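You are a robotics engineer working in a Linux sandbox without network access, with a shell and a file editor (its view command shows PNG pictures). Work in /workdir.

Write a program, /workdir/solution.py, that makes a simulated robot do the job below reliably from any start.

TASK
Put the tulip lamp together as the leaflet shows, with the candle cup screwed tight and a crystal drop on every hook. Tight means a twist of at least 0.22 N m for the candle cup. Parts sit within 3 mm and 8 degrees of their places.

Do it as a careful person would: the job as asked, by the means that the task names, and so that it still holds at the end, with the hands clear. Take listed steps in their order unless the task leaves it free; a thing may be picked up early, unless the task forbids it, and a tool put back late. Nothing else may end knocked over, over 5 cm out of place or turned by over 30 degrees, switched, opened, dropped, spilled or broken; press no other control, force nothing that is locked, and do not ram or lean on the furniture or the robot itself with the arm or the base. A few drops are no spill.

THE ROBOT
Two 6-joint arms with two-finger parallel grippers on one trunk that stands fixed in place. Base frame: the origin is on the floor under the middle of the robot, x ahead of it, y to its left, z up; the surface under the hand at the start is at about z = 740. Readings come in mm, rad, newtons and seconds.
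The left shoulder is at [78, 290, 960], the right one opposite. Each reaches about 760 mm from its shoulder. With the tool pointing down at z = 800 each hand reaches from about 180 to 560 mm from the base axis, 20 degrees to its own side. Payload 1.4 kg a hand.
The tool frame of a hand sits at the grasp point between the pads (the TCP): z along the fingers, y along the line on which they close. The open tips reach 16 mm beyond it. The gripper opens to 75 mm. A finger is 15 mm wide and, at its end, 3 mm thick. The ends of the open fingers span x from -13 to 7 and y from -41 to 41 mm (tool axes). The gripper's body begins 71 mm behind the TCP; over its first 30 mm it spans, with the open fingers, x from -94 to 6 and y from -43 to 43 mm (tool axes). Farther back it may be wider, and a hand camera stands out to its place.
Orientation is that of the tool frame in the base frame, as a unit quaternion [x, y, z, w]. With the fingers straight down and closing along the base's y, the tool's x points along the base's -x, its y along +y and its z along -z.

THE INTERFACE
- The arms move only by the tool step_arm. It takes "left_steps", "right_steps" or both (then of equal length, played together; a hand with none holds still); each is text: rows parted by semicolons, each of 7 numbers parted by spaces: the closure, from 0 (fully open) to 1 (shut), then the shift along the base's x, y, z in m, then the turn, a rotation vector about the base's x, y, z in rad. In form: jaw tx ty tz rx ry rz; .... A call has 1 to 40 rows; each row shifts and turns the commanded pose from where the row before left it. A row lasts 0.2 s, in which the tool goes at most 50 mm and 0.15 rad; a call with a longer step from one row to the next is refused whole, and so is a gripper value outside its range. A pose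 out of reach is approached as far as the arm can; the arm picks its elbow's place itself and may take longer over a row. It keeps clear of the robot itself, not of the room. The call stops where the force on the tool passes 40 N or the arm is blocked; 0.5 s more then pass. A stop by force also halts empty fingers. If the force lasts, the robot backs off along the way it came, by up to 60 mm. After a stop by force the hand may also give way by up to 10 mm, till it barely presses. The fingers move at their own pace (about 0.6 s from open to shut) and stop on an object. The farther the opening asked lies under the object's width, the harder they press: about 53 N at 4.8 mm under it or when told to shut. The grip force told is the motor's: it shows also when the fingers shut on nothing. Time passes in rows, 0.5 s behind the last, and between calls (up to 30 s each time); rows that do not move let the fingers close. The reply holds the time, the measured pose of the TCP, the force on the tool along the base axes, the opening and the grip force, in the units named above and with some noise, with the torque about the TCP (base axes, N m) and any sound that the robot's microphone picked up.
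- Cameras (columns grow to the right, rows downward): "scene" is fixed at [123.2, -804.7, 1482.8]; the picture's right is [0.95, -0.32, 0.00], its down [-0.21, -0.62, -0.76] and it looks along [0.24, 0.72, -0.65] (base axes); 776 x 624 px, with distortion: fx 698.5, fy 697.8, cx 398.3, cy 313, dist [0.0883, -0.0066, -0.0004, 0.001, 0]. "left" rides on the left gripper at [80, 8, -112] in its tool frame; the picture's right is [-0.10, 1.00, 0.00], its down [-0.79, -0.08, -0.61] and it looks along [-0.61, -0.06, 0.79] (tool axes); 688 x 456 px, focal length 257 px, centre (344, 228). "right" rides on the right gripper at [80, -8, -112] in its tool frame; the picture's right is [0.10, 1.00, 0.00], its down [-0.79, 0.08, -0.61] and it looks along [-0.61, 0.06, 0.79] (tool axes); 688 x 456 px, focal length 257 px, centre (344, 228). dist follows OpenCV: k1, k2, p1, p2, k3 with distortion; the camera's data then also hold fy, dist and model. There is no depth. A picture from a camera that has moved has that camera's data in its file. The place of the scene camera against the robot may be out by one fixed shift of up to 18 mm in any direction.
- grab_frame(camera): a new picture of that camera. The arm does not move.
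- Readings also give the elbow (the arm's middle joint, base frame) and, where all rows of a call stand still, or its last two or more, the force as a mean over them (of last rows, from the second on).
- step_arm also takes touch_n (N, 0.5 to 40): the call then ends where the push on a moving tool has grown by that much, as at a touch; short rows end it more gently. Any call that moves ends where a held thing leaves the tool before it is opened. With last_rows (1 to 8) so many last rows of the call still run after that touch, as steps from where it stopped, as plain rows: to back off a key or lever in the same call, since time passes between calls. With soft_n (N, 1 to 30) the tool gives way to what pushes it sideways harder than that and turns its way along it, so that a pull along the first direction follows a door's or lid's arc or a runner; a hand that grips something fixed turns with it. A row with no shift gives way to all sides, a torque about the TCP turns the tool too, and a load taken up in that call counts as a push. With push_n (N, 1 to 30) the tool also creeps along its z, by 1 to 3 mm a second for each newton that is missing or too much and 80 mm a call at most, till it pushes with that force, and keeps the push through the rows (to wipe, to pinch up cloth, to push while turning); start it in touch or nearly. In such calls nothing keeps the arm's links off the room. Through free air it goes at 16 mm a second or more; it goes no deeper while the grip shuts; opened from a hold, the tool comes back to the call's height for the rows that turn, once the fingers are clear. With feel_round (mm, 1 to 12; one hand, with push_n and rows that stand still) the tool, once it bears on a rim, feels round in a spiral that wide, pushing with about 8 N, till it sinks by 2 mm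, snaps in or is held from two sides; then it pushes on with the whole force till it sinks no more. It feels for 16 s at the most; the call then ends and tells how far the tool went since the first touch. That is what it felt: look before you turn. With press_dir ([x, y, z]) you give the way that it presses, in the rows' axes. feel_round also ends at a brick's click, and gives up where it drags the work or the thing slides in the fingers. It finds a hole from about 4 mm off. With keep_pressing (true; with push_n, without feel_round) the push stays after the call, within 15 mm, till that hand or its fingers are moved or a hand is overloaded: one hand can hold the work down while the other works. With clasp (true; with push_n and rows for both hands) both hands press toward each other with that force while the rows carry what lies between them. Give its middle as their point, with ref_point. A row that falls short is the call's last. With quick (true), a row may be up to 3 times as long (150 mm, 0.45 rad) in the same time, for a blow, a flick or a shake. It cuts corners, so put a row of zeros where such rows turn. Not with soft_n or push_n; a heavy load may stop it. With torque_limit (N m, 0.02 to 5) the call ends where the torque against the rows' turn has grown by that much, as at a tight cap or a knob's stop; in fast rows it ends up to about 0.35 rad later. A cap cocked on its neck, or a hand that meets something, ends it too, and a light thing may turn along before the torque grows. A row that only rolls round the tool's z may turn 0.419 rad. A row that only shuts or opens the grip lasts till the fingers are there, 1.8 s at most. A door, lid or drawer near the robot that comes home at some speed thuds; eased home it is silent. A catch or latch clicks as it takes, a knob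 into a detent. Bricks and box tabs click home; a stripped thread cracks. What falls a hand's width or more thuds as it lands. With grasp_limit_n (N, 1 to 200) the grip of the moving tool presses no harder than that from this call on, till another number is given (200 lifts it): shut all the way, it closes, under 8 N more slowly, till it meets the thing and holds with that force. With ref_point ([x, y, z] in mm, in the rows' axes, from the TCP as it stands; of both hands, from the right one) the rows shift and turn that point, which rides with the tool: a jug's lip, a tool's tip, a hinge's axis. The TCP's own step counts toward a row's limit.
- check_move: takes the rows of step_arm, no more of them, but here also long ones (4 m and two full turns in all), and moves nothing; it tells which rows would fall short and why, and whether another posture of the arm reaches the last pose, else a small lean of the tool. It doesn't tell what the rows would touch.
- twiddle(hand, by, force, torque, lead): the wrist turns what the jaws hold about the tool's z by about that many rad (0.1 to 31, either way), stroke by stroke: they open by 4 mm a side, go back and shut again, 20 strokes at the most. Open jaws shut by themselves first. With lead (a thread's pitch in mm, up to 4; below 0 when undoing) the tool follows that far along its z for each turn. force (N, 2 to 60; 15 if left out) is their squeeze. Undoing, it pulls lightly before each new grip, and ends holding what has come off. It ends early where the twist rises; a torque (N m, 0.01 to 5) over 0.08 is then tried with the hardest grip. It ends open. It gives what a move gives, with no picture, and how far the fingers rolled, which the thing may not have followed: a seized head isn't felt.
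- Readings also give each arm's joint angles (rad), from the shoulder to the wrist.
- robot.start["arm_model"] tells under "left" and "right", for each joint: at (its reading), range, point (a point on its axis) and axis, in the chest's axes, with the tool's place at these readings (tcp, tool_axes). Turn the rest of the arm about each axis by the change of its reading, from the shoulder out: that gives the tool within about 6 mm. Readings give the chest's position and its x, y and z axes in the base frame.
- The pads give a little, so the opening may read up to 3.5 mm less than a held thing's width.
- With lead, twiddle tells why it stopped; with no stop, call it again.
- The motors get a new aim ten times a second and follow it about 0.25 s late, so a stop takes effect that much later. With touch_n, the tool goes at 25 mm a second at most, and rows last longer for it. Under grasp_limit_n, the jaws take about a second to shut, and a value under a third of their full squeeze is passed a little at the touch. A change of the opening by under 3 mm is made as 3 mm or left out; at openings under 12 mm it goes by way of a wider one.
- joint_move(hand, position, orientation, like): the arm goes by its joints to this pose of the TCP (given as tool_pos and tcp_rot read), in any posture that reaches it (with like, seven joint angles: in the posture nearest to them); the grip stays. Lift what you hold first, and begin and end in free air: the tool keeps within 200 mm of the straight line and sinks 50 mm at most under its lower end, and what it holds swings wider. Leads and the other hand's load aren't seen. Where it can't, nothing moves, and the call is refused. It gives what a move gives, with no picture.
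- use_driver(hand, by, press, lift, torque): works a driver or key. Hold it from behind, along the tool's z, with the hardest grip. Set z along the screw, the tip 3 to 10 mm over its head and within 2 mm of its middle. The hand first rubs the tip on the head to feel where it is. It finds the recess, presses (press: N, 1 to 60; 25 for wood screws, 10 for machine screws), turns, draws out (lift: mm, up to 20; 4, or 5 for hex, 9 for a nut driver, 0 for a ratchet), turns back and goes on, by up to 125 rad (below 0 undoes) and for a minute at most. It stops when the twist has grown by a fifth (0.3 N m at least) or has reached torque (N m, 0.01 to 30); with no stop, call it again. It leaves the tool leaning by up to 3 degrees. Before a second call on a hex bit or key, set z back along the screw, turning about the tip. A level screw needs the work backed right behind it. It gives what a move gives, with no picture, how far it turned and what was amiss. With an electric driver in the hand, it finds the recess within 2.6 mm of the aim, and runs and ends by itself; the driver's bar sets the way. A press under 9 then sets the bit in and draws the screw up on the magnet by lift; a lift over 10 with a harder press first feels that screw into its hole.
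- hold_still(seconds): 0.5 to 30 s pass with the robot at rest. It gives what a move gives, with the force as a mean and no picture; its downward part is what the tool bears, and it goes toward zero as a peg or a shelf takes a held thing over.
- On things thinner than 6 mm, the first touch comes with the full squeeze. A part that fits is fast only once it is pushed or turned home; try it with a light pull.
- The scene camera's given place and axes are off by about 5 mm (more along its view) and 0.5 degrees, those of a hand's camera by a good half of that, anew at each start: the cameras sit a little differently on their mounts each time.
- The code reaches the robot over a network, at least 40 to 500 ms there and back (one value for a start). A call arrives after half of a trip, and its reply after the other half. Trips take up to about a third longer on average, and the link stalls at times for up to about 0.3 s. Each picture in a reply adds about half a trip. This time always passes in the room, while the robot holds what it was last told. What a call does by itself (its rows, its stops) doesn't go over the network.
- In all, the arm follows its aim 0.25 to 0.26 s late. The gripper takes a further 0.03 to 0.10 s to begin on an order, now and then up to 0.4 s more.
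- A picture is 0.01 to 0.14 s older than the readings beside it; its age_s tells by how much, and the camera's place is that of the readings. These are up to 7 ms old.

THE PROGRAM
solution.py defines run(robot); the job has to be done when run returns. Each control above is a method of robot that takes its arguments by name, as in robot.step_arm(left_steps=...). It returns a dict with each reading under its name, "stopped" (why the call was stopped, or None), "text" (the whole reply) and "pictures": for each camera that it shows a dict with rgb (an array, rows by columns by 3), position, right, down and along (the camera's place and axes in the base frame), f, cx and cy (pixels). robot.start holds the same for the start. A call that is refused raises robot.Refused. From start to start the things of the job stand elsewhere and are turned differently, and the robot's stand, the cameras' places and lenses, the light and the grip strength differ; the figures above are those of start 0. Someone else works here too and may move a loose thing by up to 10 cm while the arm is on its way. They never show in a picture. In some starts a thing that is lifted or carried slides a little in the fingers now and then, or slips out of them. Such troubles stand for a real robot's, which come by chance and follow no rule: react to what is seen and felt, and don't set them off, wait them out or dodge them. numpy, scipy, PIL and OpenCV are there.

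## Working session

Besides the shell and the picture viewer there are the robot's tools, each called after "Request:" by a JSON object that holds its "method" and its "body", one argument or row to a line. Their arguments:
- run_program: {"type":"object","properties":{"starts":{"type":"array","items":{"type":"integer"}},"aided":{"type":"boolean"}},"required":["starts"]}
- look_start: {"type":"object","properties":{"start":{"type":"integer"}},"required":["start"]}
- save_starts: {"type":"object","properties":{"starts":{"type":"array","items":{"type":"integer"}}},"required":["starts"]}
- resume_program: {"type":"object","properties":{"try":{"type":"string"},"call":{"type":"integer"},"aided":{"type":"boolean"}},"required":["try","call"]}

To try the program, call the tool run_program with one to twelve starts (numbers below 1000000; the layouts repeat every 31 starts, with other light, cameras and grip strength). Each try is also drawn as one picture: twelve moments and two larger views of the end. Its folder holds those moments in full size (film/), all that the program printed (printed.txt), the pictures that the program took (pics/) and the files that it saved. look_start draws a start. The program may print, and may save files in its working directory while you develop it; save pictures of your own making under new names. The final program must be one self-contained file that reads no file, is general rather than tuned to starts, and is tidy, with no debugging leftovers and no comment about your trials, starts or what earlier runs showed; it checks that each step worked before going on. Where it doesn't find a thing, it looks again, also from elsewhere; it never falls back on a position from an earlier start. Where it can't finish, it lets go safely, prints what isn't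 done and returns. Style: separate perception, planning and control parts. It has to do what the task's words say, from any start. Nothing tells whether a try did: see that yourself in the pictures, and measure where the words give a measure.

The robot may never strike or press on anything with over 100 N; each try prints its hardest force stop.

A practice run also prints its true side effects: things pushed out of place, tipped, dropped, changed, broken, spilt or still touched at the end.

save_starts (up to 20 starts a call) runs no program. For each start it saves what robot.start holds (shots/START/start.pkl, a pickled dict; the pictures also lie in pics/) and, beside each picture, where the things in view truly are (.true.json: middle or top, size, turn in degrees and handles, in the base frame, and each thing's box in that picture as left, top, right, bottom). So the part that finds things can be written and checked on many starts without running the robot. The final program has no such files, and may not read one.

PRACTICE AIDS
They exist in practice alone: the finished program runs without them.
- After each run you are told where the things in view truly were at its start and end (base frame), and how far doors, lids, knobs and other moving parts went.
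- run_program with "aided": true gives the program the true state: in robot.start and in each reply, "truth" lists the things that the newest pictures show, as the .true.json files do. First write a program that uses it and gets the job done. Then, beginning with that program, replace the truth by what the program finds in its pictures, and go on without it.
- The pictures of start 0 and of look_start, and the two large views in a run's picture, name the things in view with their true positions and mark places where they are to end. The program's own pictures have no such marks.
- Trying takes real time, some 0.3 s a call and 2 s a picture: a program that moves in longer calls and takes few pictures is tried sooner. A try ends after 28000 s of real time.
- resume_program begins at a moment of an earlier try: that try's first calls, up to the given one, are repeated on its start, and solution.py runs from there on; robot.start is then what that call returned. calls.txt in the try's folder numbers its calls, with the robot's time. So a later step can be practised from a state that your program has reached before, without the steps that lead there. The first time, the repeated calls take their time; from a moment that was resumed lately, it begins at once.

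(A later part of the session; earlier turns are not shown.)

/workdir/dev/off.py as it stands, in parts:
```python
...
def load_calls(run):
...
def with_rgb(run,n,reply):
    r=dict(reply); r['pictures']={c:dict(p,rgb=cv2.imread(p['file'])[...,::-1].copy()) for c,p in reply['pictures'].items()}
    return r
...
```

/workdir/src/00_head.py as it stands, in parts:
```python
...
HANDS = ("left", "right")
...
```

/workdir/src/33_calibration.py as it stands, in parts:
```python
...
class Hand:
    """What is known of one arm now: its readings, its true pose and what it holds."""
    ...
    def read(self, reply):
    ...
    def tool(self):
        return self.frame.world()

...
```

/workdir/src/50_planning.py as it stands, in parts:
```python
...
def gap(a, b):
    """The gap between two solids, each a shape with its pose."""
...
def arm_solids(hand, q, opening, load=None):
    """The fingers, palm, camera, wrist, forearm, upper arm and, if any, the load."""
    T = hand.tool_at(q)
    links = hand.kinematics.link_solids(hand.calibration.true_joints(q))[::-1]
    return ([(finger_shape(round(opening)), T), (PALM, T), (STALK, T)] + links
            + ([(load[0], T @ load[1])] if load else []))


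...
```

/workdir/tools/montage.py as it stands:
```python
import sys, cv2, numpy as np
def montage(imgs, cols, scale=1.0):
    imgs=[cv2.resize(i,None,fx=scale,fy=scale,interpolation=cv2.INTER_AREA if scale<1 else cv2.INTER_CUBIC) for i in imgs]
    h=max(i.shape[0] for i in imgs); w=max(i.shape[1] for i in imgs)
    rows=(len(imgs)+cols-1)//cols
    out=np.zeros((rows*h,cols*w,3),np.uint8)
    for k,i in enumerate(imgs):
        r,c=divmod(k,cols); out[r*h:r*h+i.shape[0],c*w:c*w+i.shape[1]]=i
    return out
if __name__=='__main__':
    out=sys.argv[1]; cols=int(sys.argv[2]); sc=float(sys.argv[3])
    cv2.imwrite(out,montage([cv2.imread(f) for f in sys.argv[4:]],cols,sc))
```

```bash
cd /workdir && cat src/80_job.py dev/harness.py dev/trace.py dev/p_job.py dev/resume.py mk.sh build.sh dev/crop.py tools/ed.py
```

```text
# ======================================================================
# The job
# ======================================================================

# The heights on the foot at which a part's lower end is clear of the lamp, and at which it begins to fit.
TOPS = {"stem": ROD_TOP, "dish": ROD_TOP, "cup": ROD_TOP, "candle": SEATS["cup"] + 40, "shade": SEATS["candle"] + 82}
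ENTRIES = dict(TOPS, shade=SEATS["cup"] + 36)
THREAD_START = 143.5


class Assembly(Worker):
    """The steps of the leaflet."""

    HOVER = 7.0
    TIGHT, AMPLY_TIGHT = 0.33, 0.45     # N m over the wrist's own friction; 0.22 is asked for

    def __init__(self, robot):
        super().__init__(robot)
        self.hung = {}                  # the number of each drop's hook

    def on_axis(self, height, turn=0.0):
        return self.place.pose("foot") @ upright(0, 0, turn, height)

    def set_foot(self):
        spot = self.planner.lamp_spot()
        if np.linalg.norm(spot - self.place.pose("foot")[:3, 3]) > 20:
            self.move_to("foot", spot)

    # ---- parts that go on the lamp's axis

    def bring(self, name):
        """Take a part and hold it over the lamp, watched by the other hand. Returns hand, hold and turn."""
        goals = [self.on_axis(SEATS[name], turn * DEG) for turn in range(0, 360, 10)]
        rise = TOPS[name] + 18 - SEATS[name]

        def put(hand, grip, hold):
            return self.planner.put(hand, name, grip, hold.opening, goals, rise * UP, self.planner.lamp_parts())
        hand, hold = self.pick_up(name, lambda hand, hold: put(hand, inverse(hold.tool), hold)[0])
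        goal = put(hand, hand.held.frame.local(), hold)[1]
        if goal is None:
            raise Trouble(f"the {name} can't be brought to the lamp")
        postures = [self.posture_with(hand, T) for T in (shifted(goal, rise * UP), goal)]
        self.travel(hand, postures[0])
        self.watch(hand, [self.on_axis(ENTRIES[name] + z)[:3, 3] for z in (-25, -5, 10, 30)], postures)
        return hand, hold, heading((inverse(self.place.pose("foot")) @ goal)[:, 0])

    def enter(self, name, hand, turn, depth):
        """Line a held part up with the lamp's axis and lower it this far past the entry."""
        place = self.place
        self.look(*place.hands)
        for _ in range(4):
            heights = [z + self.HOVER for z in (TOPS[name], ENTRIES[name]) if TABLE_Z + z < place.pose(name)[2, 3]]
            self.reach(hand, *(self.tool_with(hand, self.on_axis(z, turn))
                               for z in heights + [ENTRIES[name] + self.HOVER]), speed=50.0)
            for _ in range(3):
                self.look(*place.hands)
                before, mouth = hand.q, place.pose(name)[:3, 3]
                sinking = hand.point_jacobian(mouth)[:, 1]
                self.trim(hand, hand.held.frame.local()[:3, 3], self.on_axis(ENTRIES[name])[:3, 3], unit(sinking), 0.5)
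                if np.abs(hand.q - before).max() < 0.004:
                    break
            sink = (ENTRIES[name] - depth + TABLE_Z - place.pose(name)[2, 3]) / sinking[2]
            self.motion.follow(hand, [hand.q + [0, sink, 0, 0, 0, 0]], 20.0, free=False)
            self.look(*place.hands)
            if place.pose(name)[2, 3] < TABLE_Z + ENTRIES[name] - 3.5:
                return
        raise Trouble(f"the {name} doesn't go on")

    def fit(self, name, seat):
        hand, hold, turn = self.bring(name)
        self.enter(name, hand, turn, 8.0)
        self.reach(hand, self.tool_with(hand, self.on_axis(seat - 2, turn)), speed=50.0, free=False)
        self.let_go(hand, hold, "foot", (1, 1, 3, 0.02, 0.02, 0.05))
        self.look(*self.place.hands)

    # ---- turning the cup

    def swing(self, hand, hold, start, end, speed=300.0, free=False):
        """Take the hand round the cup from one turn to another."""
        T = self.place.pose("cup")
        turns = np.linspace(start, end, int(abs(end - start) / 0.1) + 2)[1:]
        self.reach(hand, *(on_cup(T, hold, turn) for turn in turns), speed=speed, free=free)

    def get_round_cup(self, hand, hold, turn):
        tool = on_cup(self.place.pose("cup"), hold, turn)
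        if not self.approach("cup", Pick(hand, hold, tool)):
            raise Trouble("the lamp has been moved")

    def grip_cup(self, hand, hold):
        self.motion.jaws(hand, 0)
        if not self.holds(hand, hold):
            raise Trouble("the fingers missed the cup")

    def release_cup(self, hand, hold, turned_by):
        """Open the fingers and see how the lamp stands. Returns how far it has turned more than expected."""
        place = self.place
        self.motion.jaws(hand, hold.opening)
        place.stand("foot", place.pose("foot") @ upright(0, 0, turned_by, 0), 3.0)
        views = [place.view(hand)]
        place.refine(views)
        extra = hook_turn(views, place.pose("dish"))
        place.stand("foot", place.pose("foot") @ upright(0, 0, extra, 0), 2.0)
        place.loosen("cup", (0, 0, 1, 0, 0, 0))
        place.refine(views, (5, 3, 2))
        return extra

    def screw_cup(self):
        """Run the cup down till the lamp turns along; then bear down on it and tighten it."""
        hand, hold, start, stroke = self.planner.turning(210 * DEG)
        self.get_round_cup(hand, hold, start)
        twists = []
        for count in range(int(12 * np.pi / stroke)):
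            if count:
                self.swing(hand, hold, start - stroke, start, free=True)
            self.grip_cup(hand, hold)
            self.swing(hand, hold, start, start - stroke)
            twists.append(self.motion.twist(hand))
            dragged = abs(self.release_cup(hand, hold, 0.0)) > 10 * DEG
            if (dragged or twists[-1] > np.median(twists) + 0.09) and count * stroke > 3 * np.pi:
                self.swing(hand, hold, start - stroke, start - stroke / 4, free=True)
                if self.tighten(hand, hold, start - stroke / 4, start - stroke, min(np.median(twists), 0.15)):
                    self.reach(hand, backed_off(hand.tool(), 40))
                    return
        raise Trouble("the cup doesn't get tight")

    def tighten(self, hand, hold, start, end, friction):
        self.grip_cup(hand, hold)
        turns, twist = np.arange(start, end, -8 * DEG), 0.0
        for k, (before, after) in enumerate(zip(turns, turns[1:])):
            if k in (0, 5):
                self.motion.bear_down(hand, 18 if k == 0 else 26)
            self.swing(hand, hold, before, after, speed=100.0)
            twist = max(twist, self.motion.twist(hand) - friction)
            if twist > self.AMPLY_TIGHT:
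                break
        self.motion.bear_down(hand, 0)
        self.release_cup(hand, hold, 0.0)
        return twist > self.TIGHT

    def turn_lamp(self, angle):
        """Turn the whole lamp clockwise, the way that tightens the cup."""
        while angle > 3 * DEG:
            hand, hold, start, stroke = self.planner.turning(angle)
            self.get_round_cup(hand, hold, start)
            self.grip_cup(hand, hold)
            self.swing(hand, hold, start, start - stroke, speed=100.0)
            self.release_cup(hand, hold, -stroke)
            self.reach(hand, backed_off(hand.tool(), 40))
            angle -= stroke

    # ---- drops

    def hook(self, number, turn=0.0):
        return self.place.pose("dish") @ upright(0, 0, number * 60 * DEG + turn, 0)

    def free_hooks(self):
        return [number for number in range(6) if number not in self.hung.values()]

    def present_hook(self, hand, name, hold):
        """Turn the lamp, if need be, till a free hook faces this hand."""
        step = 10 * DEG
        costs = np.array([self.planner.hanging(hand, name, inverse(hold.tool), hold.opening, [self.hook(0, k * step)],
                                               list(self.hung))[0] for k in range(36)])
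        if not np.isfinite(costs).any():
            raise Trouble("no hook can be reached")
        ease = np.maximum(costs.min() + 1.0 - costs, 0) ** 0.5
        gains = [sum(ease[(6 * number - k) % 36] for number in self.free_hooks()) for k in range(36)]
        if gains[0] < 0.4:
            self.turn_lamp(np.argmax(gains - np.arange(36) / 30) * step)

    def hang(self, name):
        place, planner = self.place, self.planner
        pick = planner.pick(name, lambda hand, hold: 0)
        if pick is None:
            raise Trouble(f"{name} is out of reach")
        self.present_hook(pick.hand, name, pick.hold)

        def put(hand, grip, hold):
            return planner.hanging(hand, name, grip, hold.opening, [self.hook(k) for k in self.free_hooks()])
        hand, hold = self.pick_up(name, lambda hand, hold: put(hand, inverse(hold.tool), hold)[0])
        goal = put(hand, hand.held.frame.local(), hold)[1]
        if goal is None:
            raise Trouble(f"{name} can't be brought to a hook")
        number = min(self.free_hooks(), key=lambda k: np.linalg.norm(hanging_pose(self.hook(k), 0)[:3, 3] - goal[:3, 3]))
        turn = heading((inverse(self.hook(number)) @ goal)[:, 0])

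        def eye_at(r, z):
            return self.tool_with(hand, self.hook(number) @ upright(r, 0, turn, z - EYE_HEIGHT))
        valley, tip = HOOK[1:]
        postures = [hand.posture_for(eye_at(*each)) for each in (tip + (22, 1), valley)]
        self.travel(hand, postures[0])
        self.watch(hand, apply(self.hook(number), [(r, 0, z) for r, z in (valley, tip, tip + (8, 0), valley - (0, 25))]), postures)
        self.look(*place.hands)
        self.reach(hand, eye_at(*tip + (7, 1)), speed=40.0)
        self.look(*place.hands)
        eye = apply(hand.held.frame.local(), EYE_HEIGHT * UP)
        self.trim(hand, eye, apply(self.hook(number), (tip[0], 0, tip[1])), self.hook(number)[:3, 0], 1.2)
        self.reach(hand, eye_at(*tip + (-1, -0.5)), eye_at(*valley + (0.5, 0.5)), speed=25.0)
        self.look(*place.hands)
        self.reach(hand, eye_at(*valley - (0, EYE_PLAY)), speed=25.0)
        self.let_go(hand, hold, "dish", loose(2, 0.05))
        place.attach(name, place.things["dish"].frame, hanging_pose(upright(0, 0, number * 60 * DEG, 0), turn),
                     (2, 2, 2, 0.05, 0.05, 0.2))
        self.look(*place.hands)
        self.hung[name] = number
# ---- development harness (never part of the final program) ----
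import pickle, time, os, sys
np.set_printoptions(precision=1, suppress=True, linewidth=200)
_LOG = open('log.txt', 'w', buffering=1)
class Recorder:
    """Logs every call so that a run can be replayed offline."""
    def __init__(s, robot, n=0):
        s.robot, s.start, s.Refused, s.n = robot, robot.start, robot.Refused, n
        s.out = open('calls.pkl', 'wb'); s.keep('start', {}, robot.start); s.truth = {}; s.clock = 0
    def keep(s, name, args, reply):
        r = dict(reply); r['pictures'] = {c: {k: v for k, v in p.items() if k != 'rgb'} for c, p in reply.get('pictures', {}).items()}
        pickle.dump((s.n, name, args, r), s.out); s.out.flush()
    def __getattr__(s, name):
        def call(**args):
            reply = getattr(s.robot, name)(**args); s.n += 1; s.keep(name, args, reply)
            s.clock = reply.get('clock', s.clock)
            if name == 'grab_frame' and 'truth' in reply: s.truth = reply['truth']
            if reply.get('stopped') or name == 'twiddle' or 'feel_round' in args or 'sound' in reply.get('text', '') or 'heard' in reply.get('text', ''):
                note('REPLY', name, reply.get('stopped'), '|', ' '.join(l for l in reply.get('text', '').split('\n') if not l.startswith(('left_', 'right_', 'chest', 'clock')))[:400])
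            return reply
        return call
REC = None
def note(*a):
    print('%4d %5.0fs %4.0fc' % (REC.n if REC else 0, REC.clock if REC else 0, time.process_time()), *a, file=_LOG)
# ---- tracing (dev only) ----
import traceback
_depth=[0]
def _fmt(x):
    if isinstance(x,Hand): return x.name[0].upper()
    if isinstance(x,np.ndarray) and x.shape==(4,4): return 'T%s'%x[:3,3].round(1)
    if isinstance(x,np.ndarray): return str((x*1000).round(0) if x.shape==(6,) and np.abs(x).max()<0.05 else x.round(2)) if x.size<8 else 'arr'
    if isinstance(x,Pick): return 'Pick(%s,tilt%.0f az%.0f)'%(x.hand.name,180-lean(x.tool)/DEG,heading(-x.tool[:,0]+x.tool[:,2])/DEG)
    if isinstance(x,Hold): return 'Hold'
    if isinstance(x,float): return '%.2f'%x
    if isinstance(x,(list,tuple)): return '[..%d]'%len(x)
    return '' if callable(x) else str(x)[:60]
def _trace(cls,name,after=None):
    f=getattr(cls,name)
    def g(self,*a,**k):
        if after is None: note(' '*_depth[0]+name,*[_fmt(x) for x in a])
        _depth[0]+=1
        try: r=f(self,*a,**k)
        except Trouble as e: note(' '*_depth[0]+'!!',name,e); raise
        finally: _depth[0]-=1
        if after: note(' '*_depth[0]+name,after(self,r,*a,**k))
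        return r
    setattr(cls,name,g)
def _rel(W,name):
    T=inverse(W.pose('foot'))@W.pose(name); d=W.pose(name)[:3,3]-W.pose('foot')[:3,3]
    if 'drop' in name:
        e=apply(inverse(W.pose('dish'))@W.pose(name),EYE_HEIGHT*UP); r=np.hypot(*e[:2]); c=apply(W.pose(name),37*UP)-W.pose('foot')[:3,3]
        return '%s eye r%.1f side%.1f z%.1f lean%.1f c%s z%.1f'%(name,r,r*wrap(heading(e),np.pi/3),e[2],lean(T)/DEG,c[:2],d[2])
    return '%s%s lean%.1f'%(name,d.round(1),lean(T)/DEG)
_TN={'lamp foot':'foot','lamp stem':'stem','drip dish':'dish','crystal drop':'drop','stub candle':'candle','tulip shade':'shade','candle cup':'cup'}
def _truth(W,name):
    t=REC.truth; t=t.get('things',t) if isinstance(t,dict) else t
    F=[x for x in t if x['name']=='lamp foot']; P=[x for x in t if _TN.get(x['name'])==kind_of(name)]
    if not F or not P: return ''
    p=min(P,key=lambda x:np.linalg.norm(np.array(x['centre'])-apply(W.pose(name),W.things[name].shape.middle)))
    return ' TRUE c%s z%s t%s ft%s'%(np.array(p['centre'][:2])-F[0]['centre'][:2],p['foot_top_z'][0]-740,p['tilt'],F[0]['tilt'])
def _look(self,r,*hands,**k):
    W=self.place; held=[h.held.name for h in W.hands if h.held]
    s=''.join(_fmt(h) for h in hands)+' '+' '.join('%s%s:%d/%d'%(k[:2],k[5:] if 'drop' in k else '',100*v.share(),v.total) for k,v in r.items() if v.total>9 and (k in held or v.share()<0.33 or v.total>150))
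    for n in held or (W.carried_by('foot')[-1:] if not self.hung or 'candle' in W.carried_by('foot') else [])+W.carried_by('dish')[-1:]: s+=' | '+_rel(W,n)+_truth(W,n)
    return s
def _follow(self,r,hand,path,*a,**k):
    d=difference(hand.kinematics.forward(hand.q),hand.kinematics.forward(path[-1])); D=self.drives[hand]
    return '%s miss%s q%s bias%s load%s F%s %s'%(_fmt(hand),d[:3].round(1),((path[-1]-hand.q)*1000).round().astype(int),(D.bias*1000).round().astype(int),(D.load_torques(hand.q)*100).round().astype(int)[1:5],np.round(self.reply[hand.name+'_wrist_force']).astype(int),r or '')
for _n in ('survey','pick_up','approach','let_go','move_to','watch','park'): _trace(Worker,_n)
for _n in list(vars(Assembly)):
    if callable(getattr(Assembly,_n)) and _n not in('on_axis','hook','free_hooks','swing','grip_cup') and not _n.startswith('_') and not isinstance(vars(Assembly)[_n],staticmethod): _trace(Assembly,_n)
_trace(Worker,'look',_look); _trace(Motion,'follow',_follow)
_trace(Motion,'jaws',lambda s,r,h,*a,**k:'%s %s -> %.1f'%(_fmt(h),a,h.opening))
_trace(Worker,'trim',lambda s,r,h,p,t,w,tol:'%s %s %.2f'%(_fmt(h),r,np.linalg.norm(np.cross(t-apply(h.tool(),p),w))))
_trace(Motion,'twist',lambda s,r,h:r); _trace(Planner,'turning',lambda s,r,w:(r[0].name,'tilt %.0f start %.0f stroke %.0f'%(180-lean(r[1].tool)/DEG,r[2]/DEG,r[3]/DEG)))
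def _nudge(self,hand,change,f=Motion.nudge):
    q=hand.q; f(self,hand,change); note(' '*_depth[0]+'nudge',(change*1000).round(1)[3:5],((hand.q-q)*1000).round(1))
Motion.nudge=_nudge
_trace(Workplace,'search',lambda s,r,k,*a,**kw:'%s %s %s'%(k,r,s.pose(k)[:2,3].round() if r else ''))
import types
def _mod():
    m=types.ModuleType(__name__); m.__dict__.update(globals()); sys.modules[__name__]=m
def restore(robot,path):
    global REC
    _mod(); A=pickle.load(open('/workdir/runs/'+path,'rb')); REC=Recorder(robot,int(path.split('_')[-1][:-4]))
    A.place.robot=A.motion.robot=REC; A.motion.reply=robot.start; return A
def snapshot(A,tag):
    _mod()
    A.place.robot=A.motion.robot=None; r=A.motion.reply; A.motion.reply=None
    pickle.dump(A,open('snap_%s_%d.pkl'%(tag,REC.n),'wb')); A.place.robot=A.motion.robot=REC; A.motion.reply=r
Drive.push=0.0
STEPS=[('survey',),('set_foot',),('fit','stem',30.),('fit','dish',130.),('fit','cup',143.5),('screw_cup',)]+[('hang',None)]*6+[('fit','candle',163.),('fit','shade',163.)]
def steps(A,first=0):
    try:
        for k,(f,*a) in list(enumerate(STEPS))[first:]:
            if k>1: snapshot(A,'s%d'%k)
            if f=='hang': a=[min((n for n in A.place.carried_by('rack')),key=lambda n:A.place.pose(n)[0,3])]
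            getattr(A,f)(*a)
    except Exception:
        note(traceback.format_exc())
def run(robot):
    global REC
    if RESUME: return steps(restore(robot,RESUME),int(RESUME.split('snap_s')[1].split('_')[0]))
    REC=robot=Recorder(robot)
    steps(Assembly(robot))
RESUME=''
#!/bin/bash
# mk.sh [snapshot path under runs/]: dev build
cd /workdir; echo "RESUME='$1'" > dev/resume.py; ./build.sh dev/harness.py dev/trace.py dev/p_job.py dev/resume.py
#!/bin/bash
# build.sh [dev files...]: concatenates the sources (and optional dev code) into solution.py
cd /workdir
python3 - "$@" <<'P'
import sys,glob
parts=[open(f).read().strip('\n') for f in sorted(glob.glob('src/*.py'))+sys.argv[1:]]
open('solution.py','w').write('\n\n\n'.join(parts)+'\n')
P
python3 -m py_compile solution.py && rm -rf __pycache__ && wc -l solution.py
"crop.py run call_numbers... : crops of the pictures of these calls (flipped upright), around the lamp axis / given pixel"
exec(open('/workdir/dev/off.py').read())
run=sys.argv[1]; C={n:r for n,_,_,r in load_calls(run)}; ims=[]
z=float(sys.argv[2]); cols=int(sys.argv[3])
for a in sys.argv[4:]:
    n,*box=a.split(','); c,p=next(iter(C[int(n)]['pictures'].items())); im=cv2.imread(p['file'])
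    if c!='scene': im=im[::-1,::-1]
    if box: x,y,r=map(int,box); im=cv2.getRectSubPix(np.ascontiguousarray(im),(2*r,2*r),(x,y))
    ims.append(np.clip(im*1.3,0,255).astype(np.uint8))
cv2.imwrite('/workdir/view/m.png',montage(ims,cols,z))
def sub(f,*pairs):
    s=open(f).read()
    for a,b in zip(pairs[::2],pairs[1::2]):
        assert s.count(a)==1,(f,a,s.count(a)); s=s.replace(a,b)
    open(f,'w').write(s)
```

Request:
{"method": "run_program", "body": {
  "starts": [27,0],
  "aided": true
}}

```text
start 27: the program ran to its end; ended at 197 s after 117 calls; force stops 0; side effects: ll dish is still touched; picture: runs/021_start27/film.png
truly, at the start (base frame, mm): lamp foot middle [483.0, 5.0, 816.0], turned 88.0 degrees; lamp stem middle [467.0, 171.0, 790.0], turned -31.0 degrees; drip dish middle [301.0, 69.0, 747.0], turned 39.0 degrees; crystal drop middle [480.0, -137.0, 782.0], turned -30.0 degrees; crystal drop middle [444.0, -197.0, 782.0], turned -30.0 degrees; crystal drop middle [409.0, -257.0, 782.0], turned -30.0 degrees; crystal drop middle [540.0, -172.0, 782.0], turned -30.0 degrees; crystal drop middle [505.0, -232.0, 782.0], turned -30.0 degrees; crystal drop middle [469.0, -293.0, 782.0], turned -30.0 degrees; stub candle middle [269.0, 395.0, 780.0], turned -68.0 degrees; tulip shade middle [645.0, 373.0, 801.0], turned 77.0 degrees; candle cup middle [353.0, 223.0, 760.0], turned 93.0 degrees; prism rack middle [475.0, -215.0, 754.0], turned -120.0 degrees; candle block middle [410.0, 440.0, 752.0], turned -90.0 degrees
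truly, at the end (base frame, mm): lamp foot middle [458.0, 59.0, 816.0], turned 92.0 degrees; lamp stem middle [458.0, 59.0, 820.0], turned -57.0 degrees; drip dish middle [468.0, 54.0, 941.0], turned 85.0 degrees; crystal drop middle [480.0, -137.0, 782.0], turned -30.0 degrees; crystal drop middle [444.0, -197.0, 782.0], turned -30.0 degrees; crystal drop middle [409.0, -257.0, 782.0], turned -30.0 degrees; crystal drop middle [540.0, -172.0, 782.0], turned -30.0 degrees; crystal drop middle [505.0, -232.0, 782.0], turned -30.0 degrees; crystal drop middle [469.0, -293.0, 782.0], turned -30.0 degrees; stub candle middle [269.0, 395.0, 780.0], turned -68.0 degrees; tulip shade middle [645.0, 373.0, 801.0], turned 77.0 degrees; candle cup middle [353.0, 223.0, 760.0], turned 93.0 degrees; prism rack middle [475.0, -215.0, 754.0], turned -120.0 degrees; leaflet middle [773.0, -201.0, 873.0], turned -92.0 degrees; candle block middle [410.0, 440.0, 752.0], turned -90.0 degrees

start 0: the program ran to its end; ended at 135 s after 67 calls; force stops 0; side effects: none; picture: runs/021_start0/film.png
truly, at the start (base frame, mm): lamp foot middle [500.0, 42.0, 816.0], turned -99.0 degrees; lamp stem middle [265.0, 216.0, 790.0], turned 54.0 degrees; drip dish middle [273.0, 32.0, 747.0], turned 25.0 degrees; crystal drop middle [390.0, -151.0, 782.0], turned -19.0 degrees; crystal drop middle [368.0, -218.0, 782.0], turned -19.0 degrees; crystal drop middle [345.0, -284.0, 782.0], turned -19.0 degrees; crystal drop middle [457.0, -174.0, 782.0], turned -19.0 degrees; crystal drop middle [434.0, -240.0, 782.0], turned -19.0 degrees; crystal drop middle [412.0, -306.0, 782.0], turned -19.0 degrees; stub candle middle [252.0, 338.0, 780.0], turned 146.0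 degrees; tulip shade middle [543.0, 195.0, 801.0], turned -86.0 degrees; candle cup middle [420.0, 181.0, 760.0], turned -102.0 degrees; prism rack middle [401.0, -229.0, 754.0], turned -109.0 degrees; candle block middle [360.0, 340.0, 752.0], turned -90.0 degrees; leaflet middle [639.0, -342.0, 873.0], turned -91.0 degrees
truly, at the end (base frame, mm): lamp foot middle [441.0, 54.0, 816.0], turned -102.0 degrees; lamp stem middle [442.0, 55.0, 820.0], turned 6.0 degrees; drip dish middle [273.0, 32.0, 747.0], turned 25.0 degrees; crystal drop middle [390.0, -151.0, 782.0], turned -19.0 degrees; crystal drop middle [368.0, -218.0, 782.0], turned -19.0 degrees; crystal drop middle [345.0, -284.0, 782.0], turned -19.0 degrees; crystal drop middle [457.0, -174.0, 782.0], turned -19.0 degrees; crystal drop middle [434.0, -240.0, 782.0], turned -19.0 degrees; crystal drop middle [412.0, -306.0, 782.0], turned -19.0 degrees; stub candle middle [252.0, 338.0, 780.0], turned 146.0 degrees; tulip shade middle [543.0, 195.0, 801.0], turned -86.0 degrees; candle cup middle [420.0, 181.0, 760.0], turned -102.0 degrees; prism rack middle [401.0, -229.0, 754.0], turned -109.0 degrees; candle block middle [360.0, 340.0, 752.0], turned -90.0 degrees; leaflet middle [639.0, -342.0, 873.0], turned -91.0 degrees
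```

```bash
cd /workdir && grep -v -e nudge -e jaws -e search runs/021_start27/log.txt | tail -42 | cut -c1-220; echo; grep -v -e nudge -e jaws -e search runs/021_start0/log.txt | tail -22 | cut -c1-220
```

```text
  82   152s   24c   look LR fo:59/388 di:62/400 cu:68/252 | dish[  2.8   0.7 155.7] lean1.4 TRUE c[2. 0.] z154.0 t2 ft0
  87   160s   24c   trim L True 0.18
  89   160s   25c   look LR fo:57/376 di:60/404 cu:68/252 | dish[  0.3  -0.7 155.8] lean0.9 TRUE c[-1. -1.] z155.0 t1 ft0
  89   160s   25c   trim L True 0.45
  90   162s   25c   follow L miss[ -1.2   0.6 -12.2] q[ 0 27  0  0  0  0] bias[  0  -1   2   6 -15   3] load[26 16  1  2] F[2 0 0] 
  92   162s   25c   look LR fo:55/376 di:59/407 cu:70/252 | dish[  0.5  -0.7 155.9] lean0.5 TRUE c[-1. -1.] z156.0 t1 ft0
  93   164s   25c   follow L miss[ -3.2   1.7 -31.4] q[ 1 67  4  4  2 -7] bias[  0   4   2   6 -15   1] load[26 17  2  2] F[0 0 0] 
  95   164s   26c   look LR fo:59/371 di:61/411 cu:68/242 | dish[  4.9  -2.8 190.1] lean4.9 TRUE c[ 3. -3.] z184.0 t5 ft0
 100   172s   26c   trim L False 8.20
 102   172s   26c   look LR fo:59/379 di:63/356 cu:67/228 | dish[ 13.7  -5.3 255.1] lean12.4 TRUE c[11. -6.] z238.0 t12 ft0
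 102   172s   26c   trim L False 22.53
 103   178s   26c   follow L miss[ -9.1   4.4 -56.9] q[  0 116  11  21  -1   0] bias[  0   4   2 -19 -14   1] load[27 17  2  2] F[ 0 -1  0] 
 105   178s   26c   look LR fo:59/380 di:61/389 cu:68/238 | dish[ 21.4  -9.8 201. ] lean6.9 TRUE c[ 19. -10.] z192.0 t7 ft0
 106   182s   26c   follow L miss[ -8.9   4.6 -33.8] q[ 3 66 12 23 10 -5] bias[  0   9   6 -14 -11  -1] load[27 17  2  3] F[ 0  0 -3] 
 108   182s   27c   look LR fo:58/369 di:62/397 cu:68/241 | dish[  9.8  -6.2 192.5] lean5.5 TRUE c[ 8. -6.] z185.0 t6 ft0
 108   182s   27c   trim L False 9.13
 109   187s   27c   follow L miss[ -7.3   3.6 -53.3] q[  0 113   5  17   1  -1] bias[  0   9   6 -14 -11  -1] load[27 17  2  3] F[0 0 1] 
 111   187s   27c   look LR fo:59/374 di:59/395 cu:70/240 | dish[ 15.2  -8.5 197.7] lean7.3 TRUE c[13. -8.] z187.0 t7 ft0
 112   191s   27c   follow L miss[ -7.7   2.8 -42.8] q[ 2 82 21 10  1  1] bias[  0  14  11 -11 -11  -1] load[27 17  2  3] F[-2  1 -2] 
 114   191s   28c   look LR fo:60/373 di:57/392 cu:67/240 | dish[  9.5  -4.4 201.8] lean6.4 TRUE c[ 8. -4.] z193.0 t7 ft0
 114   191s   28c   trim L False 8.49
 115   196s   28c   follow L miss[ -4.6   2.9 -49.1] q[ -2 110  -3  12  -1  -1] bias[  0  14  11 -11 -11  -1] load[27 17  2  3] F[-1  0  0] 
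 117   196s   28c   look LR fo:59/375 di:63/395 cu:68/241 | dish[ 11.4  -5.5 193.2] lean5.9 TRUE c[10. -5.] z185.0 t6 ft0
 117   196s   28c   !! enter the dish doesn't go on
 117   196s   28c  !! fit the dish doesn't go on
 117   196s   28c Traceback (most recent call last):
  File "solution.py", line 2293, in steps
    getattr(A,f)(*a)
    ~~~~~~~~~~~~^^^^
  File "solution.py", line 2235, in g
    try: r=f(self,*a,**k)
           ~^^^^^^^^^^^^^
  File "solution.py", line 2055, in fit
    self.enter(name, hand, turn, 8.0)
    ~~~~~~~~~~^^^^^^^^^^^^^^^^^^^^^^^
  File "solution.py", line 2235, in g
    try: r=f(self,*a,**k)
           ~^^^^^^^^^^^^^
  File "solution.py", line 2051, in enter
    raise Trouble(f"the {name} doesn't go on")
<run_path>.Trouble: the dish doesn't go on


  File "solution.py", line 2293, in steps
    getattr(A,f)(*a)
    ~~~~~~~~~~~~^^^^
  File "solution.py", line 2235, in g
    try: r=f(self,*a,**k)
           ~^^^^^^^^^^^^^
  File "solution.py", line 2054, in fit
    hand, hold, turn = self.bring(name)
                       ~~~~~~~~~~^^^^^^
  File "solution.py", line 2235, in g
    try: r=f(self,*a,**k)
           ~^^^^^^^^^^^^^
  File "solution.py", line 2022, in bring
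    hand, hold = self.pick_up(name, lambda hand, hold: put(hand, inverse(hold.tool), hold)[0])
                 ~~~~~~~~~~~~^^^^^^^^^^^^^^^^^^^^^^^^^^^^^^^^^^^^^^^^^^^^^^^^^^^^^^^^^^^^^^^^^
  File "solution.py", line 2235, in g
    try: r=f(self,*a,**k)
           ~^^^^^^^^^^^^^
  File "solution.py", line 1904, in pick_up
    raise Trouble(f"the {name} is out of reach")
<run_path>.Trouble: the dish is out of reach
```

View /workdir/runs/021_start27/film.png

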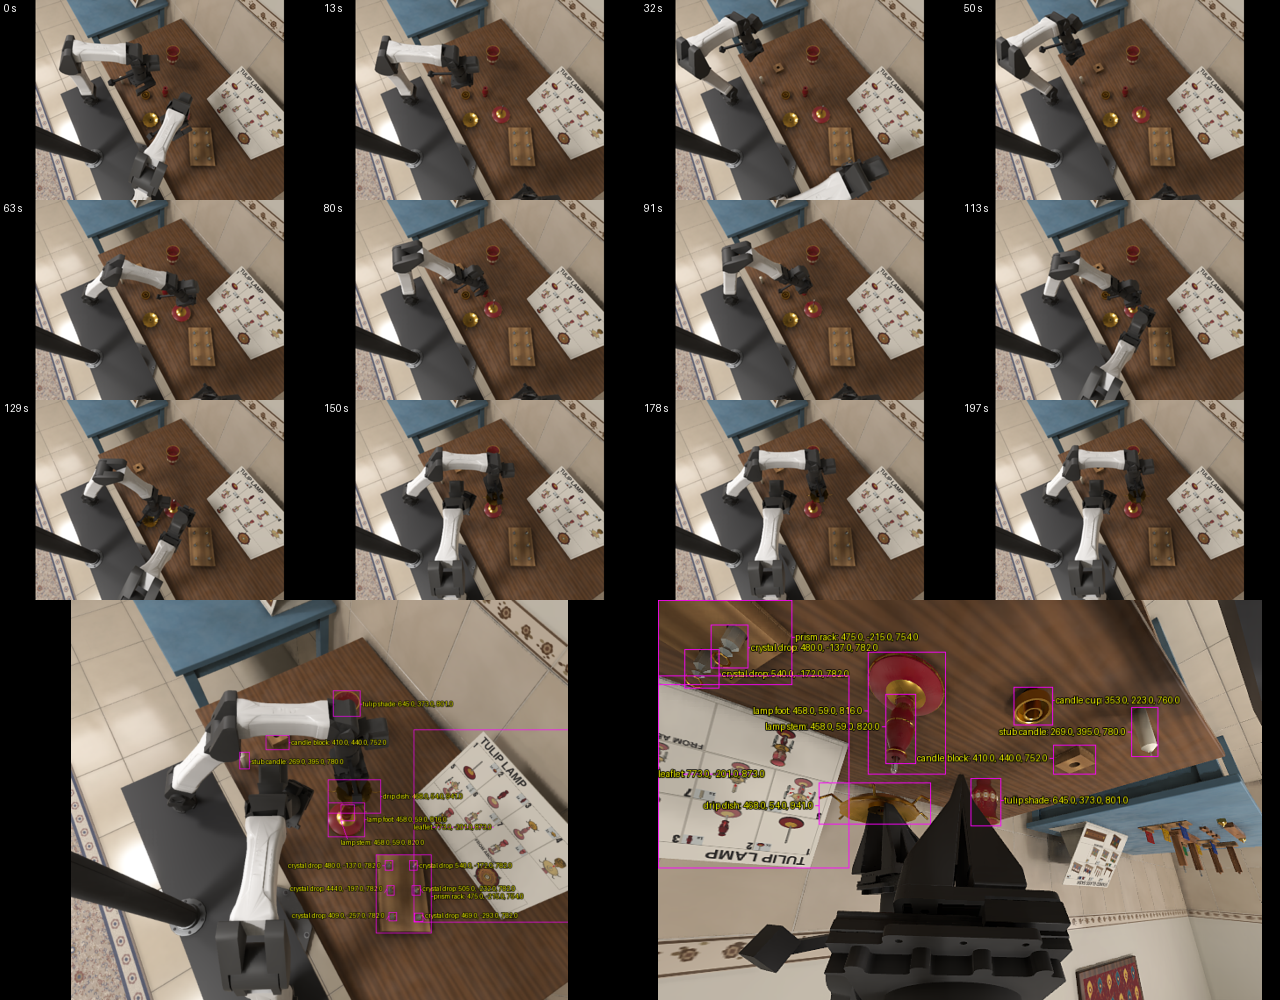

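```bash
cd /workdir && cat dev/off.py | head -80; grep -v -e nudge -e jaws -e search runs/021_start27/log.txt | head -70 | tail -32 | cut -c1-200; ls runs/021_start27 runs/021_start27/film; sed -n 78,95p runs/021_start27/calls.txt | cut -c1-200
```

```text
"offline helpers"
import glob,pickle,json,sys,time
for f in sorted(glob.glob('/workdir/src/*.py')): exec(compile(open(f).read(),f,'exec'))
sys.path.insert(0,'/workdir/tools'); sys.path.insert(0,'/workdir/dev')
from montage import montage
np.set_printoptions(precision=2,suppress=True,linewidth=200)
NAMES={'lamp foot':'foot','lamp stem':'stem','drip dish':'dish','crystal drop':'drop','stub candle':'candle','tulip shade':'shade','candle cup':'cup','prism rack':'rack','candle block':'block','leaflet':'leaflet'}
def truth_of(s):
    T={}
    for c in ('scene','left','right'):
        for t in json.load(open(f'/workdir/shots/{s%31}/pics/000_{c}.true.json'))['things']: T[(t['name'],tuple(t['centre']))]=t
    out=[]
    for t in T.values():
        n=NAMES[t['name']]; yaw=t['yaw']*DEG+(np.pi/2 if n in('rack','leaflet') else 0)
        out.append((n,upright(t['centre'][0],t['centre'][1],yaw,t['foot_top_z'][0])))
    return out
def draw(view,fit=None,bodies=None,z=3,crop=None,flip=True,gain=1.4):
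    im=cv2.resize(np.clip(view.rgb[...,::-1]*gain,0,255).astype(np.uint8),None,fx=z,fy=z,interpolation=cv2.INTER_CUBIC)
    P=lambda p:(int(round((p[0]+.5)*z-.5)),int(round((p[1]+.5)*z-.5)))
    if fit is not None:
        for m in fit.matches:
            if m.view is view:
                e,_,px,_=fit.residuals(m)
                for p,t,s,ee in zip(px,m.target,m.strength,e):
                    cv2.circle(im,P(p),1 if z>2 else 0,(0,255,0) if s>0.3 and abs(ee)<1.2 else (255,80,0),-1)
    for b in bodies or []:
        for p in view.visible_outline(b,bodies)[1]: cv2.circle(im,P(p),1 if z>2 else 0,(255,255,0),-1)
    if crop is not None:
        x,y,r=crop; im=cv2.getRectSubPix(im,(int(2*r*z),int(2*r*z)),(float(x*z),float(y*z)))
    return np.ascontiguousarray(im[::-1,::-1]) if flip else im
def tool_of(r,h): return pose(r[h+'_tool_pos'],Rotation.from_quat(r[h+'_tcp_rot']).as_matrix())
def load_calls(run):
    out=[]
    with open(f'{run}/calls.pkl','rb') as f:
        while True:
            try: out.append(pickle.load(f))
            except Exception: break
    files=[f for f in sorted(glob.glob(f'{run}/pics/*.png'),key=lambda f:int(f.split('/')[-1].split('_')[0])) if '/000_' not in f]
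    for n,name,args,r in out:
        for c,p in r.get('pictures',{}).items():
            p['file']=f'{run}/pics/000_{c}.png' if name=='start' else (files.pop(0) if files else None)
    return out
def with_rgb(run,n,reply):
    r=dict(reply); r['pictures']={c:dict(p,rgb=cv2.imread(p['file'])[...,::-1].copy()) for c,p in reply['pictures'].items()}
    return r
def survey_views(run):
    C=load_calls(run); S=with_rgb(run,0,C[0][3]); H={h:Hand(h,S) for h in HANDS}; V=[]
    scene=Frame(camera_pose(S['pictures']['scene']),(12,12,12,.012,.012,.012))
    for n,name,args,r in C:
        if name in('start','grab_frame'):
            r=with_rgb(run,n,r)
            for c,p in r['pictures'].items():
                v=View(p,scene if c=='scene' else H[c].calibration.camera_frame(H[c].frame.parent)); v.name=f'{n}{c[0]}'
                v.screens=[b for h in H.values() for b in h.screens()+h.link_screens()]
                V.append(v)
        else:
            for h in H.values(): h.read(r)
    return H,V
class Replay:
    def __init__(s,run):
        s.run=run; s.C=load_calls(run); s.start=with_rgb(run,0,s.C[0][3])
def replay_survey(run,upto=999):
    R=Replay(run); W=Workplace(R); V=[]
    for n,name,args,r in R.C[:upto]:
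        if name in('start','grab_frame'):
            for c,p in with_rgb(run,n,r)['pictures'].items():
                h={x.name:x for x in W.hands}.get(c); v=W.view(h,p); v.name=f'{n}{c[0]}'; V.append(v)
                if h and n<8: W.gauge_camera(h,v)
        else:
            for h in W.hands: h.read(r)
    return W,V
def gauge_errors(W,s):
    T={k:t for k,t in truth_of(s) if k!='drop'}; ks=[k for k in Workplace.LANDMARKS if k in T and k in W.things]
    A=np.array([W.pose(k)[:2,3] for k in ks]); B=np.array([T[k][:2,3] for k in ks]); good=np.linalg.norm(A-B,axis=1)<40
    a,b=A[good]-A[good].mean(0),B[good]-B[good].mean(0); th=np.arctan2((a[:,0]*b[:,1]-a[:,1]*b[:,0]).sum(),(a*b).sum()); R=rotation(UP*th)[:2,:2]
    f=lambda p:R@(p-A[good].mean(0))+B[good].mean(0)
    return {k:(np.linalg.norm(f(W.pose(k)[:2,3])-T[k][:2,3]),(heading(W.pose(k)[:,0])+th-heading(T[k][:,0]))/DEG) for k in T if k in W.things},B[good].mean(0)-A[good].mean(0),th/DEG
  42    82s   17c     look L fo:50/348 st:84/188 dr1:19/33 dr2:20/22
  43    85s   17c     follow L miss[ 1.2 -0.   1.1] q[-1 -1 -4  3 -1 -3] bias[-1 -3  3  3 -3  1] load[0 0 0 0] F[-1 -1  1] 
  45    87s   17c     trim L True 0.70
  47    91s   17c    follow L miss[ 4.1 -1.2  5.1] q[ -1  -8  -1 -14  -2  -1] bias[-1 -5  2 -9 -1  1] load[32 24  9  0] F[ 0 -1 -2] 
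  48    91s   17c    look L fo:56/409 st:76/158 dr1:31/33 | stem[  2.6 115.1  26.3] lean0.6 TRUE c[  4. 113.] z26.0 t1 ft0
  49    95s   18c   follow L miss[0.  0.5 1.7] q[ 0 -6  4 -4  4  0] bias[  0  -8   4 -10   1   1] load[35 29  9  0] F[ 0  0 -2] 
  49    95s   18c   watch L [..4] [..2]
  50   100s   18c    follow R miss[-0.7 -0.4 -3.2] q[1 4 3 1 3 0] bias[ 1  3  1 -3  0  1] load[0 0 0 0] F[0 0 0] 
  50   100s   18c  enter stem L -2.45 8.00
  52   100s   18c   look LR st:72/222 | stem[  1.   -0.9 167.5] lean1.5 TRUE c[ 3. -3.] z167.0 t2 ft0
  53   103s   18c   follow L miss[-0.8 -0.1  0.6] q[ 0 -5  5 -3 -4 -1] bias[  0  -9   6 -11   1   1] load[35 29 10  0] F[ 3  0 -1] 
  55   103s   19c   look LR st:66/222 | stem[  0.2  -0.3 157.7] lean0.2 TRUE c[ 1. -2.] z158.0 t1 ft0
  56   106s   19c   trim L True 0.24
  57   108s   19c   follow L miss[ 0.3  0.4 -2.9] q[-1  7 -1  0  1 -1] bias[  0  -9   6 -12   1   1] load[35 29  9  0] F[ 0 -1  0] 
  59   108s   19c   look LR fo:77/182 sh:32/78 st:73/223 | stem[ -0.7   0.4 146.9] lean1.1 TRUE c[ 1. -1.] z147.0 t2 ft0
  60   113s   19c  follow L miss[ 1.4  0.  -1.3] q[-3  6 -4 -3 -5 -4] bias[  0  -9   6 -12   1   1] load[35 25  9  0] F[1 1 0] 
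  60   113s   19c  let_go L Hold foot [..6]
  63   118s   19c   follow L miss[-2.4  1.4 -3.8] q[-1  7 -4 17 -2  1] bias[ 0 -7  4 -7  1  1] load[0 0 0 0] F[-1 -1 -1] 
  65   118s   20c  look LR fo:75/297 le:32/125 st:60/198 dr6:21/35 | stem[-0.  -0.2 27.4] lean0.6 TRUE c[0. 0.] z30.0 t0 ft0
  65   118s   20c fit dish 130.00
  65   118s   20c  bring dish
  65   118s   20c   pick_up dish 
  65   118s   22c    approach dish Pick(left,tilt0 az30)
  67   126s   22c     follow L miss[-2.1 -0.9 -1.1] q[ 3  3  2  1 -4  8] bias[ 1 -6  5 -6 -1  4] load[0 0 0 0] F[0 0 0] 
  68   126s   22c     look L di:67/263 | stem[-0.  -0.2 27.4] lean0.6 TRUE c[0. 0.] z30.0 t0 ft0
  69   129s   22c     follow L miss[-1.6  1.5 -0.6] q[ 2  1  1  5  4 -5] bias[ 1 -5  5 -5 -1  4] load[0 0 0 0] F[-2  0  1] 
  70   129s   22c     look L di:65/304 | stem[-0.  -0.2 27.4] lean0.6 TRUE c[0. 0.] z30.0 t0 ft0
  71   131s   22c     follow L miss[ 0.3  0.6 -3.3] q[-2 10  0 -8  0 -4] bias[ 1 -2  5 -7 -1  4] load[0 0 0 0] F[1 1 4] 
  71   131s   22c     trim L True 0.70
  73   135s   22c    follow L miss[ 1.2 -1.5  3. ] q[ 2 -4 -9  9  1  0] bias[ 1 -3  2 -4 -1  4] load[18 11 -1  2] F[ 1 -1  0] 
  74   135s   22c    look L di:64/279 ca:11/10 | dish[-157.7   11.6   27.9] lean0.9 TRUE c[-158.   11.] z28.0 t0 ft0
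  74   135s   22c   park R
runs/021_start27:
calls.pkl
calls.txt
film
film.png
log.txt
pics
printed.txt
snap_s2_37.pkl
snap_s3_65.pkl
solution.py

runs/021_start27/film:
00_0s.png
01_13s.png
02_32s.png
03_50s.png
04_63s.png
05_80s.png
06_91s.png
07_113s.png
08_129s.png
09_150s.png
10_178s.png
11_197s.png
78 149.8 s grab_frame
79 150.2 s grab_frame
80 152.4 s step_arm
81 152.6 s grab_frame
82 152.9 s grab_frame
83 154.4 s step_arm
84 155.8 s step_arm
85 157.1 s step_arm
86 158.5 s step_arm
87 159.8 s step_arm
88 160.0 s grab_frame
89 160.3 s grab_frame
90 161.6 s step_arm
91 161.8 s grab_frame
92 162.2 s grab_frame
93 164.1 s step_arm
94 164.3 s grab_frame
95 164.6 s grab_frame
```

```bash
cd /workdir && cat > dev/t_gap.py <<'E'
exec(open('/workdir/dev/off.py').read())
run=sys.argv[1]; C=load_calls(run); S=with_rgb(run,0,C[0][3]); H=[Hand(h,S) for h in HANDS]
names='fing palm stalk wrist fore upper'.split()
AMPLE=200
for n,name,args,r in C[1:]:
    if name=='grab_frame': continue
    for h in H: h.read(r)
    if int(sys.argv[2])<=n<=int(sys.argv[3]):
        A,B=[arm_solids(h,h.q,h.opening) for h in H]
        g=sorted((gap(a,b),names[i],names[j]) for i,a in enumerate(A) for j,b in enumerate(B))
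        print(n,[(round(x),a,b) for x,a,b in g[:3]],H[0].tool()[:3,3].round(),H[1].tool()[:3,3].round(), H[0].opening,H[1].opening,' '.join(l for l in r['text'].split('\n') if not l.startswith(('left_','right_','chest','clock')))[:300])
E
python3 dev/t_gap.py runs/021_start27 76 117
```

```text
76 [(202, 'upper', 'upper'), (252, 'stalk', 'upper'), (252, 'stalk', 'fore')] [456.  56. 929.] [ 250. -399.  996.] 30.4 0.0 left joints allow a turn about the tool's z of: [0.524, -0.175]
77 [(19, 'fore', 'fing'), (31, 'wrist', 'fing'), (35, 'fore', 'palm')] [456.  56. 929.] [287.  50. 975.] 30.4 0.0 right hand out of reach, approached as far as the arm can: row 16 (row 16: the arm would meet the other arm; short by 28.0 mm and 0.035 rad) right joints allow a turn about the tool's z of: [1.571, 0.0]
80 [(15, 'fore', 'fing'), (31, 'wrist', 'fing'), (35, 'fore', 'palm')] [458.  58. 915.] [288.  51. 976.] 30.4 0.0 left hand out of reach, approached as far as the arm can: row 5 (row 5: the arm would meet the other arm; short by 3.0 mm and 0.017 rad) left joints allow a turn about the tool's z of: [0.0, -0.175]
83 [(15, 'fore', 'fing'), (32, 'wrist', 'fing'), (35, 'fore', 'palm')] [458.  58. 914.] [288.  51. 976.] 30.4 0.0 left hand out of reach, approached as far as the arm can: row 2 (row 2: the arm would meet the other arm; short by 10.0 mm and 0.052 rad) left joints allow a turn about the tool's z of: [0.0, -0.175]
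84 [(15, 'fore', 'fing'), (32, 'wrist', 'fing'), (35, 'fore', 'palm')] [455.  58. 914.] [288.  51. 976.] 30.4 0.0 left joints allow a turn about the tool's z of: [0.0, -0.175]
85 [(15, 'fore', 'fing'), (32, 'wrist', 'fing'), (34, 'fore', 'palm')] [456.  57. 914.] [288.  51. 976.] 30.4 0.0 left joints allow a turn about the tool's z of: [0.0, -0.175]
86 [(15, 'fore', 'fing'), (32, 'wrist', 'fing'), (35, 'fore', 'palm')] [456.  57. 914.] [288.  51. 976.] 30.4 0.0 left joints allow a turn about the tool's z of: [0.0, -0.175]
87 [(15, 'fore', 'fing'), (32, 'wrist', 'fing'), (35, 'fore', 'palm')] [456.  57. 914.] [288.  51. 976.] 30.4 0.0 left joints allow a turn about the tool's z of: [0.0, -0.175]
90 [(14, 'fore', 'fing'), (32, 'wrist', 'fing'), (34, 'fore', 'palm')] [456.  57. 914.] [288.  51. 976.] 30.4 0.0 left hand out of reach, approached as far as the arm can: row 1 (row 1: the arm would meet the other arm; short by 11.0 mm and 0.035 rad) left joints allow a turn about the tool's z of: [0.0, -0.175]
93 [(23, 'fore', 'fing'), (25, 'palm', 'fing'), (32, 'wrist', 'fing')] [458.  56. 949.] [288.  52. 977.] 30.4 0.0 left joints allow a turn about the tool's z of: [0.349, -0.175]
96 [(25, 'palm', 'fing'), (28, 'fore', 'fing'), (31, 'wrist', 'fing')] [456.  58. 960.] [289.  52. 977.] 30.0 0.0 left joints allow a turn about the tool's z of: [0.524, -0.175]
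97 [(26, 'palm', 'fing'), (31, 'wrist', 'fing'), (32, 'fore', 'fing')] [458.  56. 972.] [289.  52. 977.] 30.0 0.0 left joints allow a turn about the tool's z of: [0.524, -0.175]
98 [(25, 'palm', 'fing'), (33, 'wrist', 'fing'), (33, 'fing', 'fing')] [459.  56. 986.] [289.  52. 977.] 30.0 0.0 left joints allow a turn about the tool's z of: [0.698, -0.175]
99 [(27, 'palm', 'fing'), (30, 'stalk', 'fing'), (32, 'wrist', 'fing')] [461.  55. 998.] [289.  52. 977.] 30.0 0.0 left joints allow a turn about the tool's z of: [0.524, -0.175]
100 [(23, 'stalk', 'fing'), (27, 'fing', 'fing'), (27, 'palm', 'fing')] [ 465.   54. 1012.] [289.  52. 977.] 30.0 0.0 left joints allow a turn about the tool's z of: [0.524, -0.175]
103 [(21, 'fore', 'fing'), (27, 'palm', 'fing'), (35, 'wrist', 'fing')] [474.  49. 958.] [289.  53. 977.] 30.0 0.0 left hand out of reach, approached as far as the arm can: row 24 (row 24: the arm would meet the other arm; short by 4.0 mm and 0.017 rad) left joints allow a turn about the tool's z of: [0.0, -0.175]
106 [(22, 'fore', 'fing'), (29, 'palm', 'fing'), (30, 'wrist', 'fing')] [464.  53. 950.] [289.  53. 977.] 30.0 0.0 left joints allow a turn about the tool's z of: [0.349, -0.349]
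109 [(22, 'fore', 'fing'), (27, 'palm', 'fing'), (31, 'wrist', 'fing')] [469.  51. 955.] [289.  53. 977.] 30.0 0.0 left joints allow a turn about the tool's z of: [0.175, -0.175]
112 [(26, 'fore', 'fing'), (26, 'palm', 'fing'), (36, 'wrist', 'fing')] [464.  55. 959.] [289.  53. 977.] 30.0 0.0 left joints allow a turn about the tool's z of: [0.349, -0.349]
115 [(21, 'fore', 'fing'), (29, 'palm', 'fing'), (29, 'wrist', 'fing')] [465.  54. 950.] [289.  53. 978.] 30.0 0.0 left joints allow a turn about the tool's z of: [0.0, -0.349]
```

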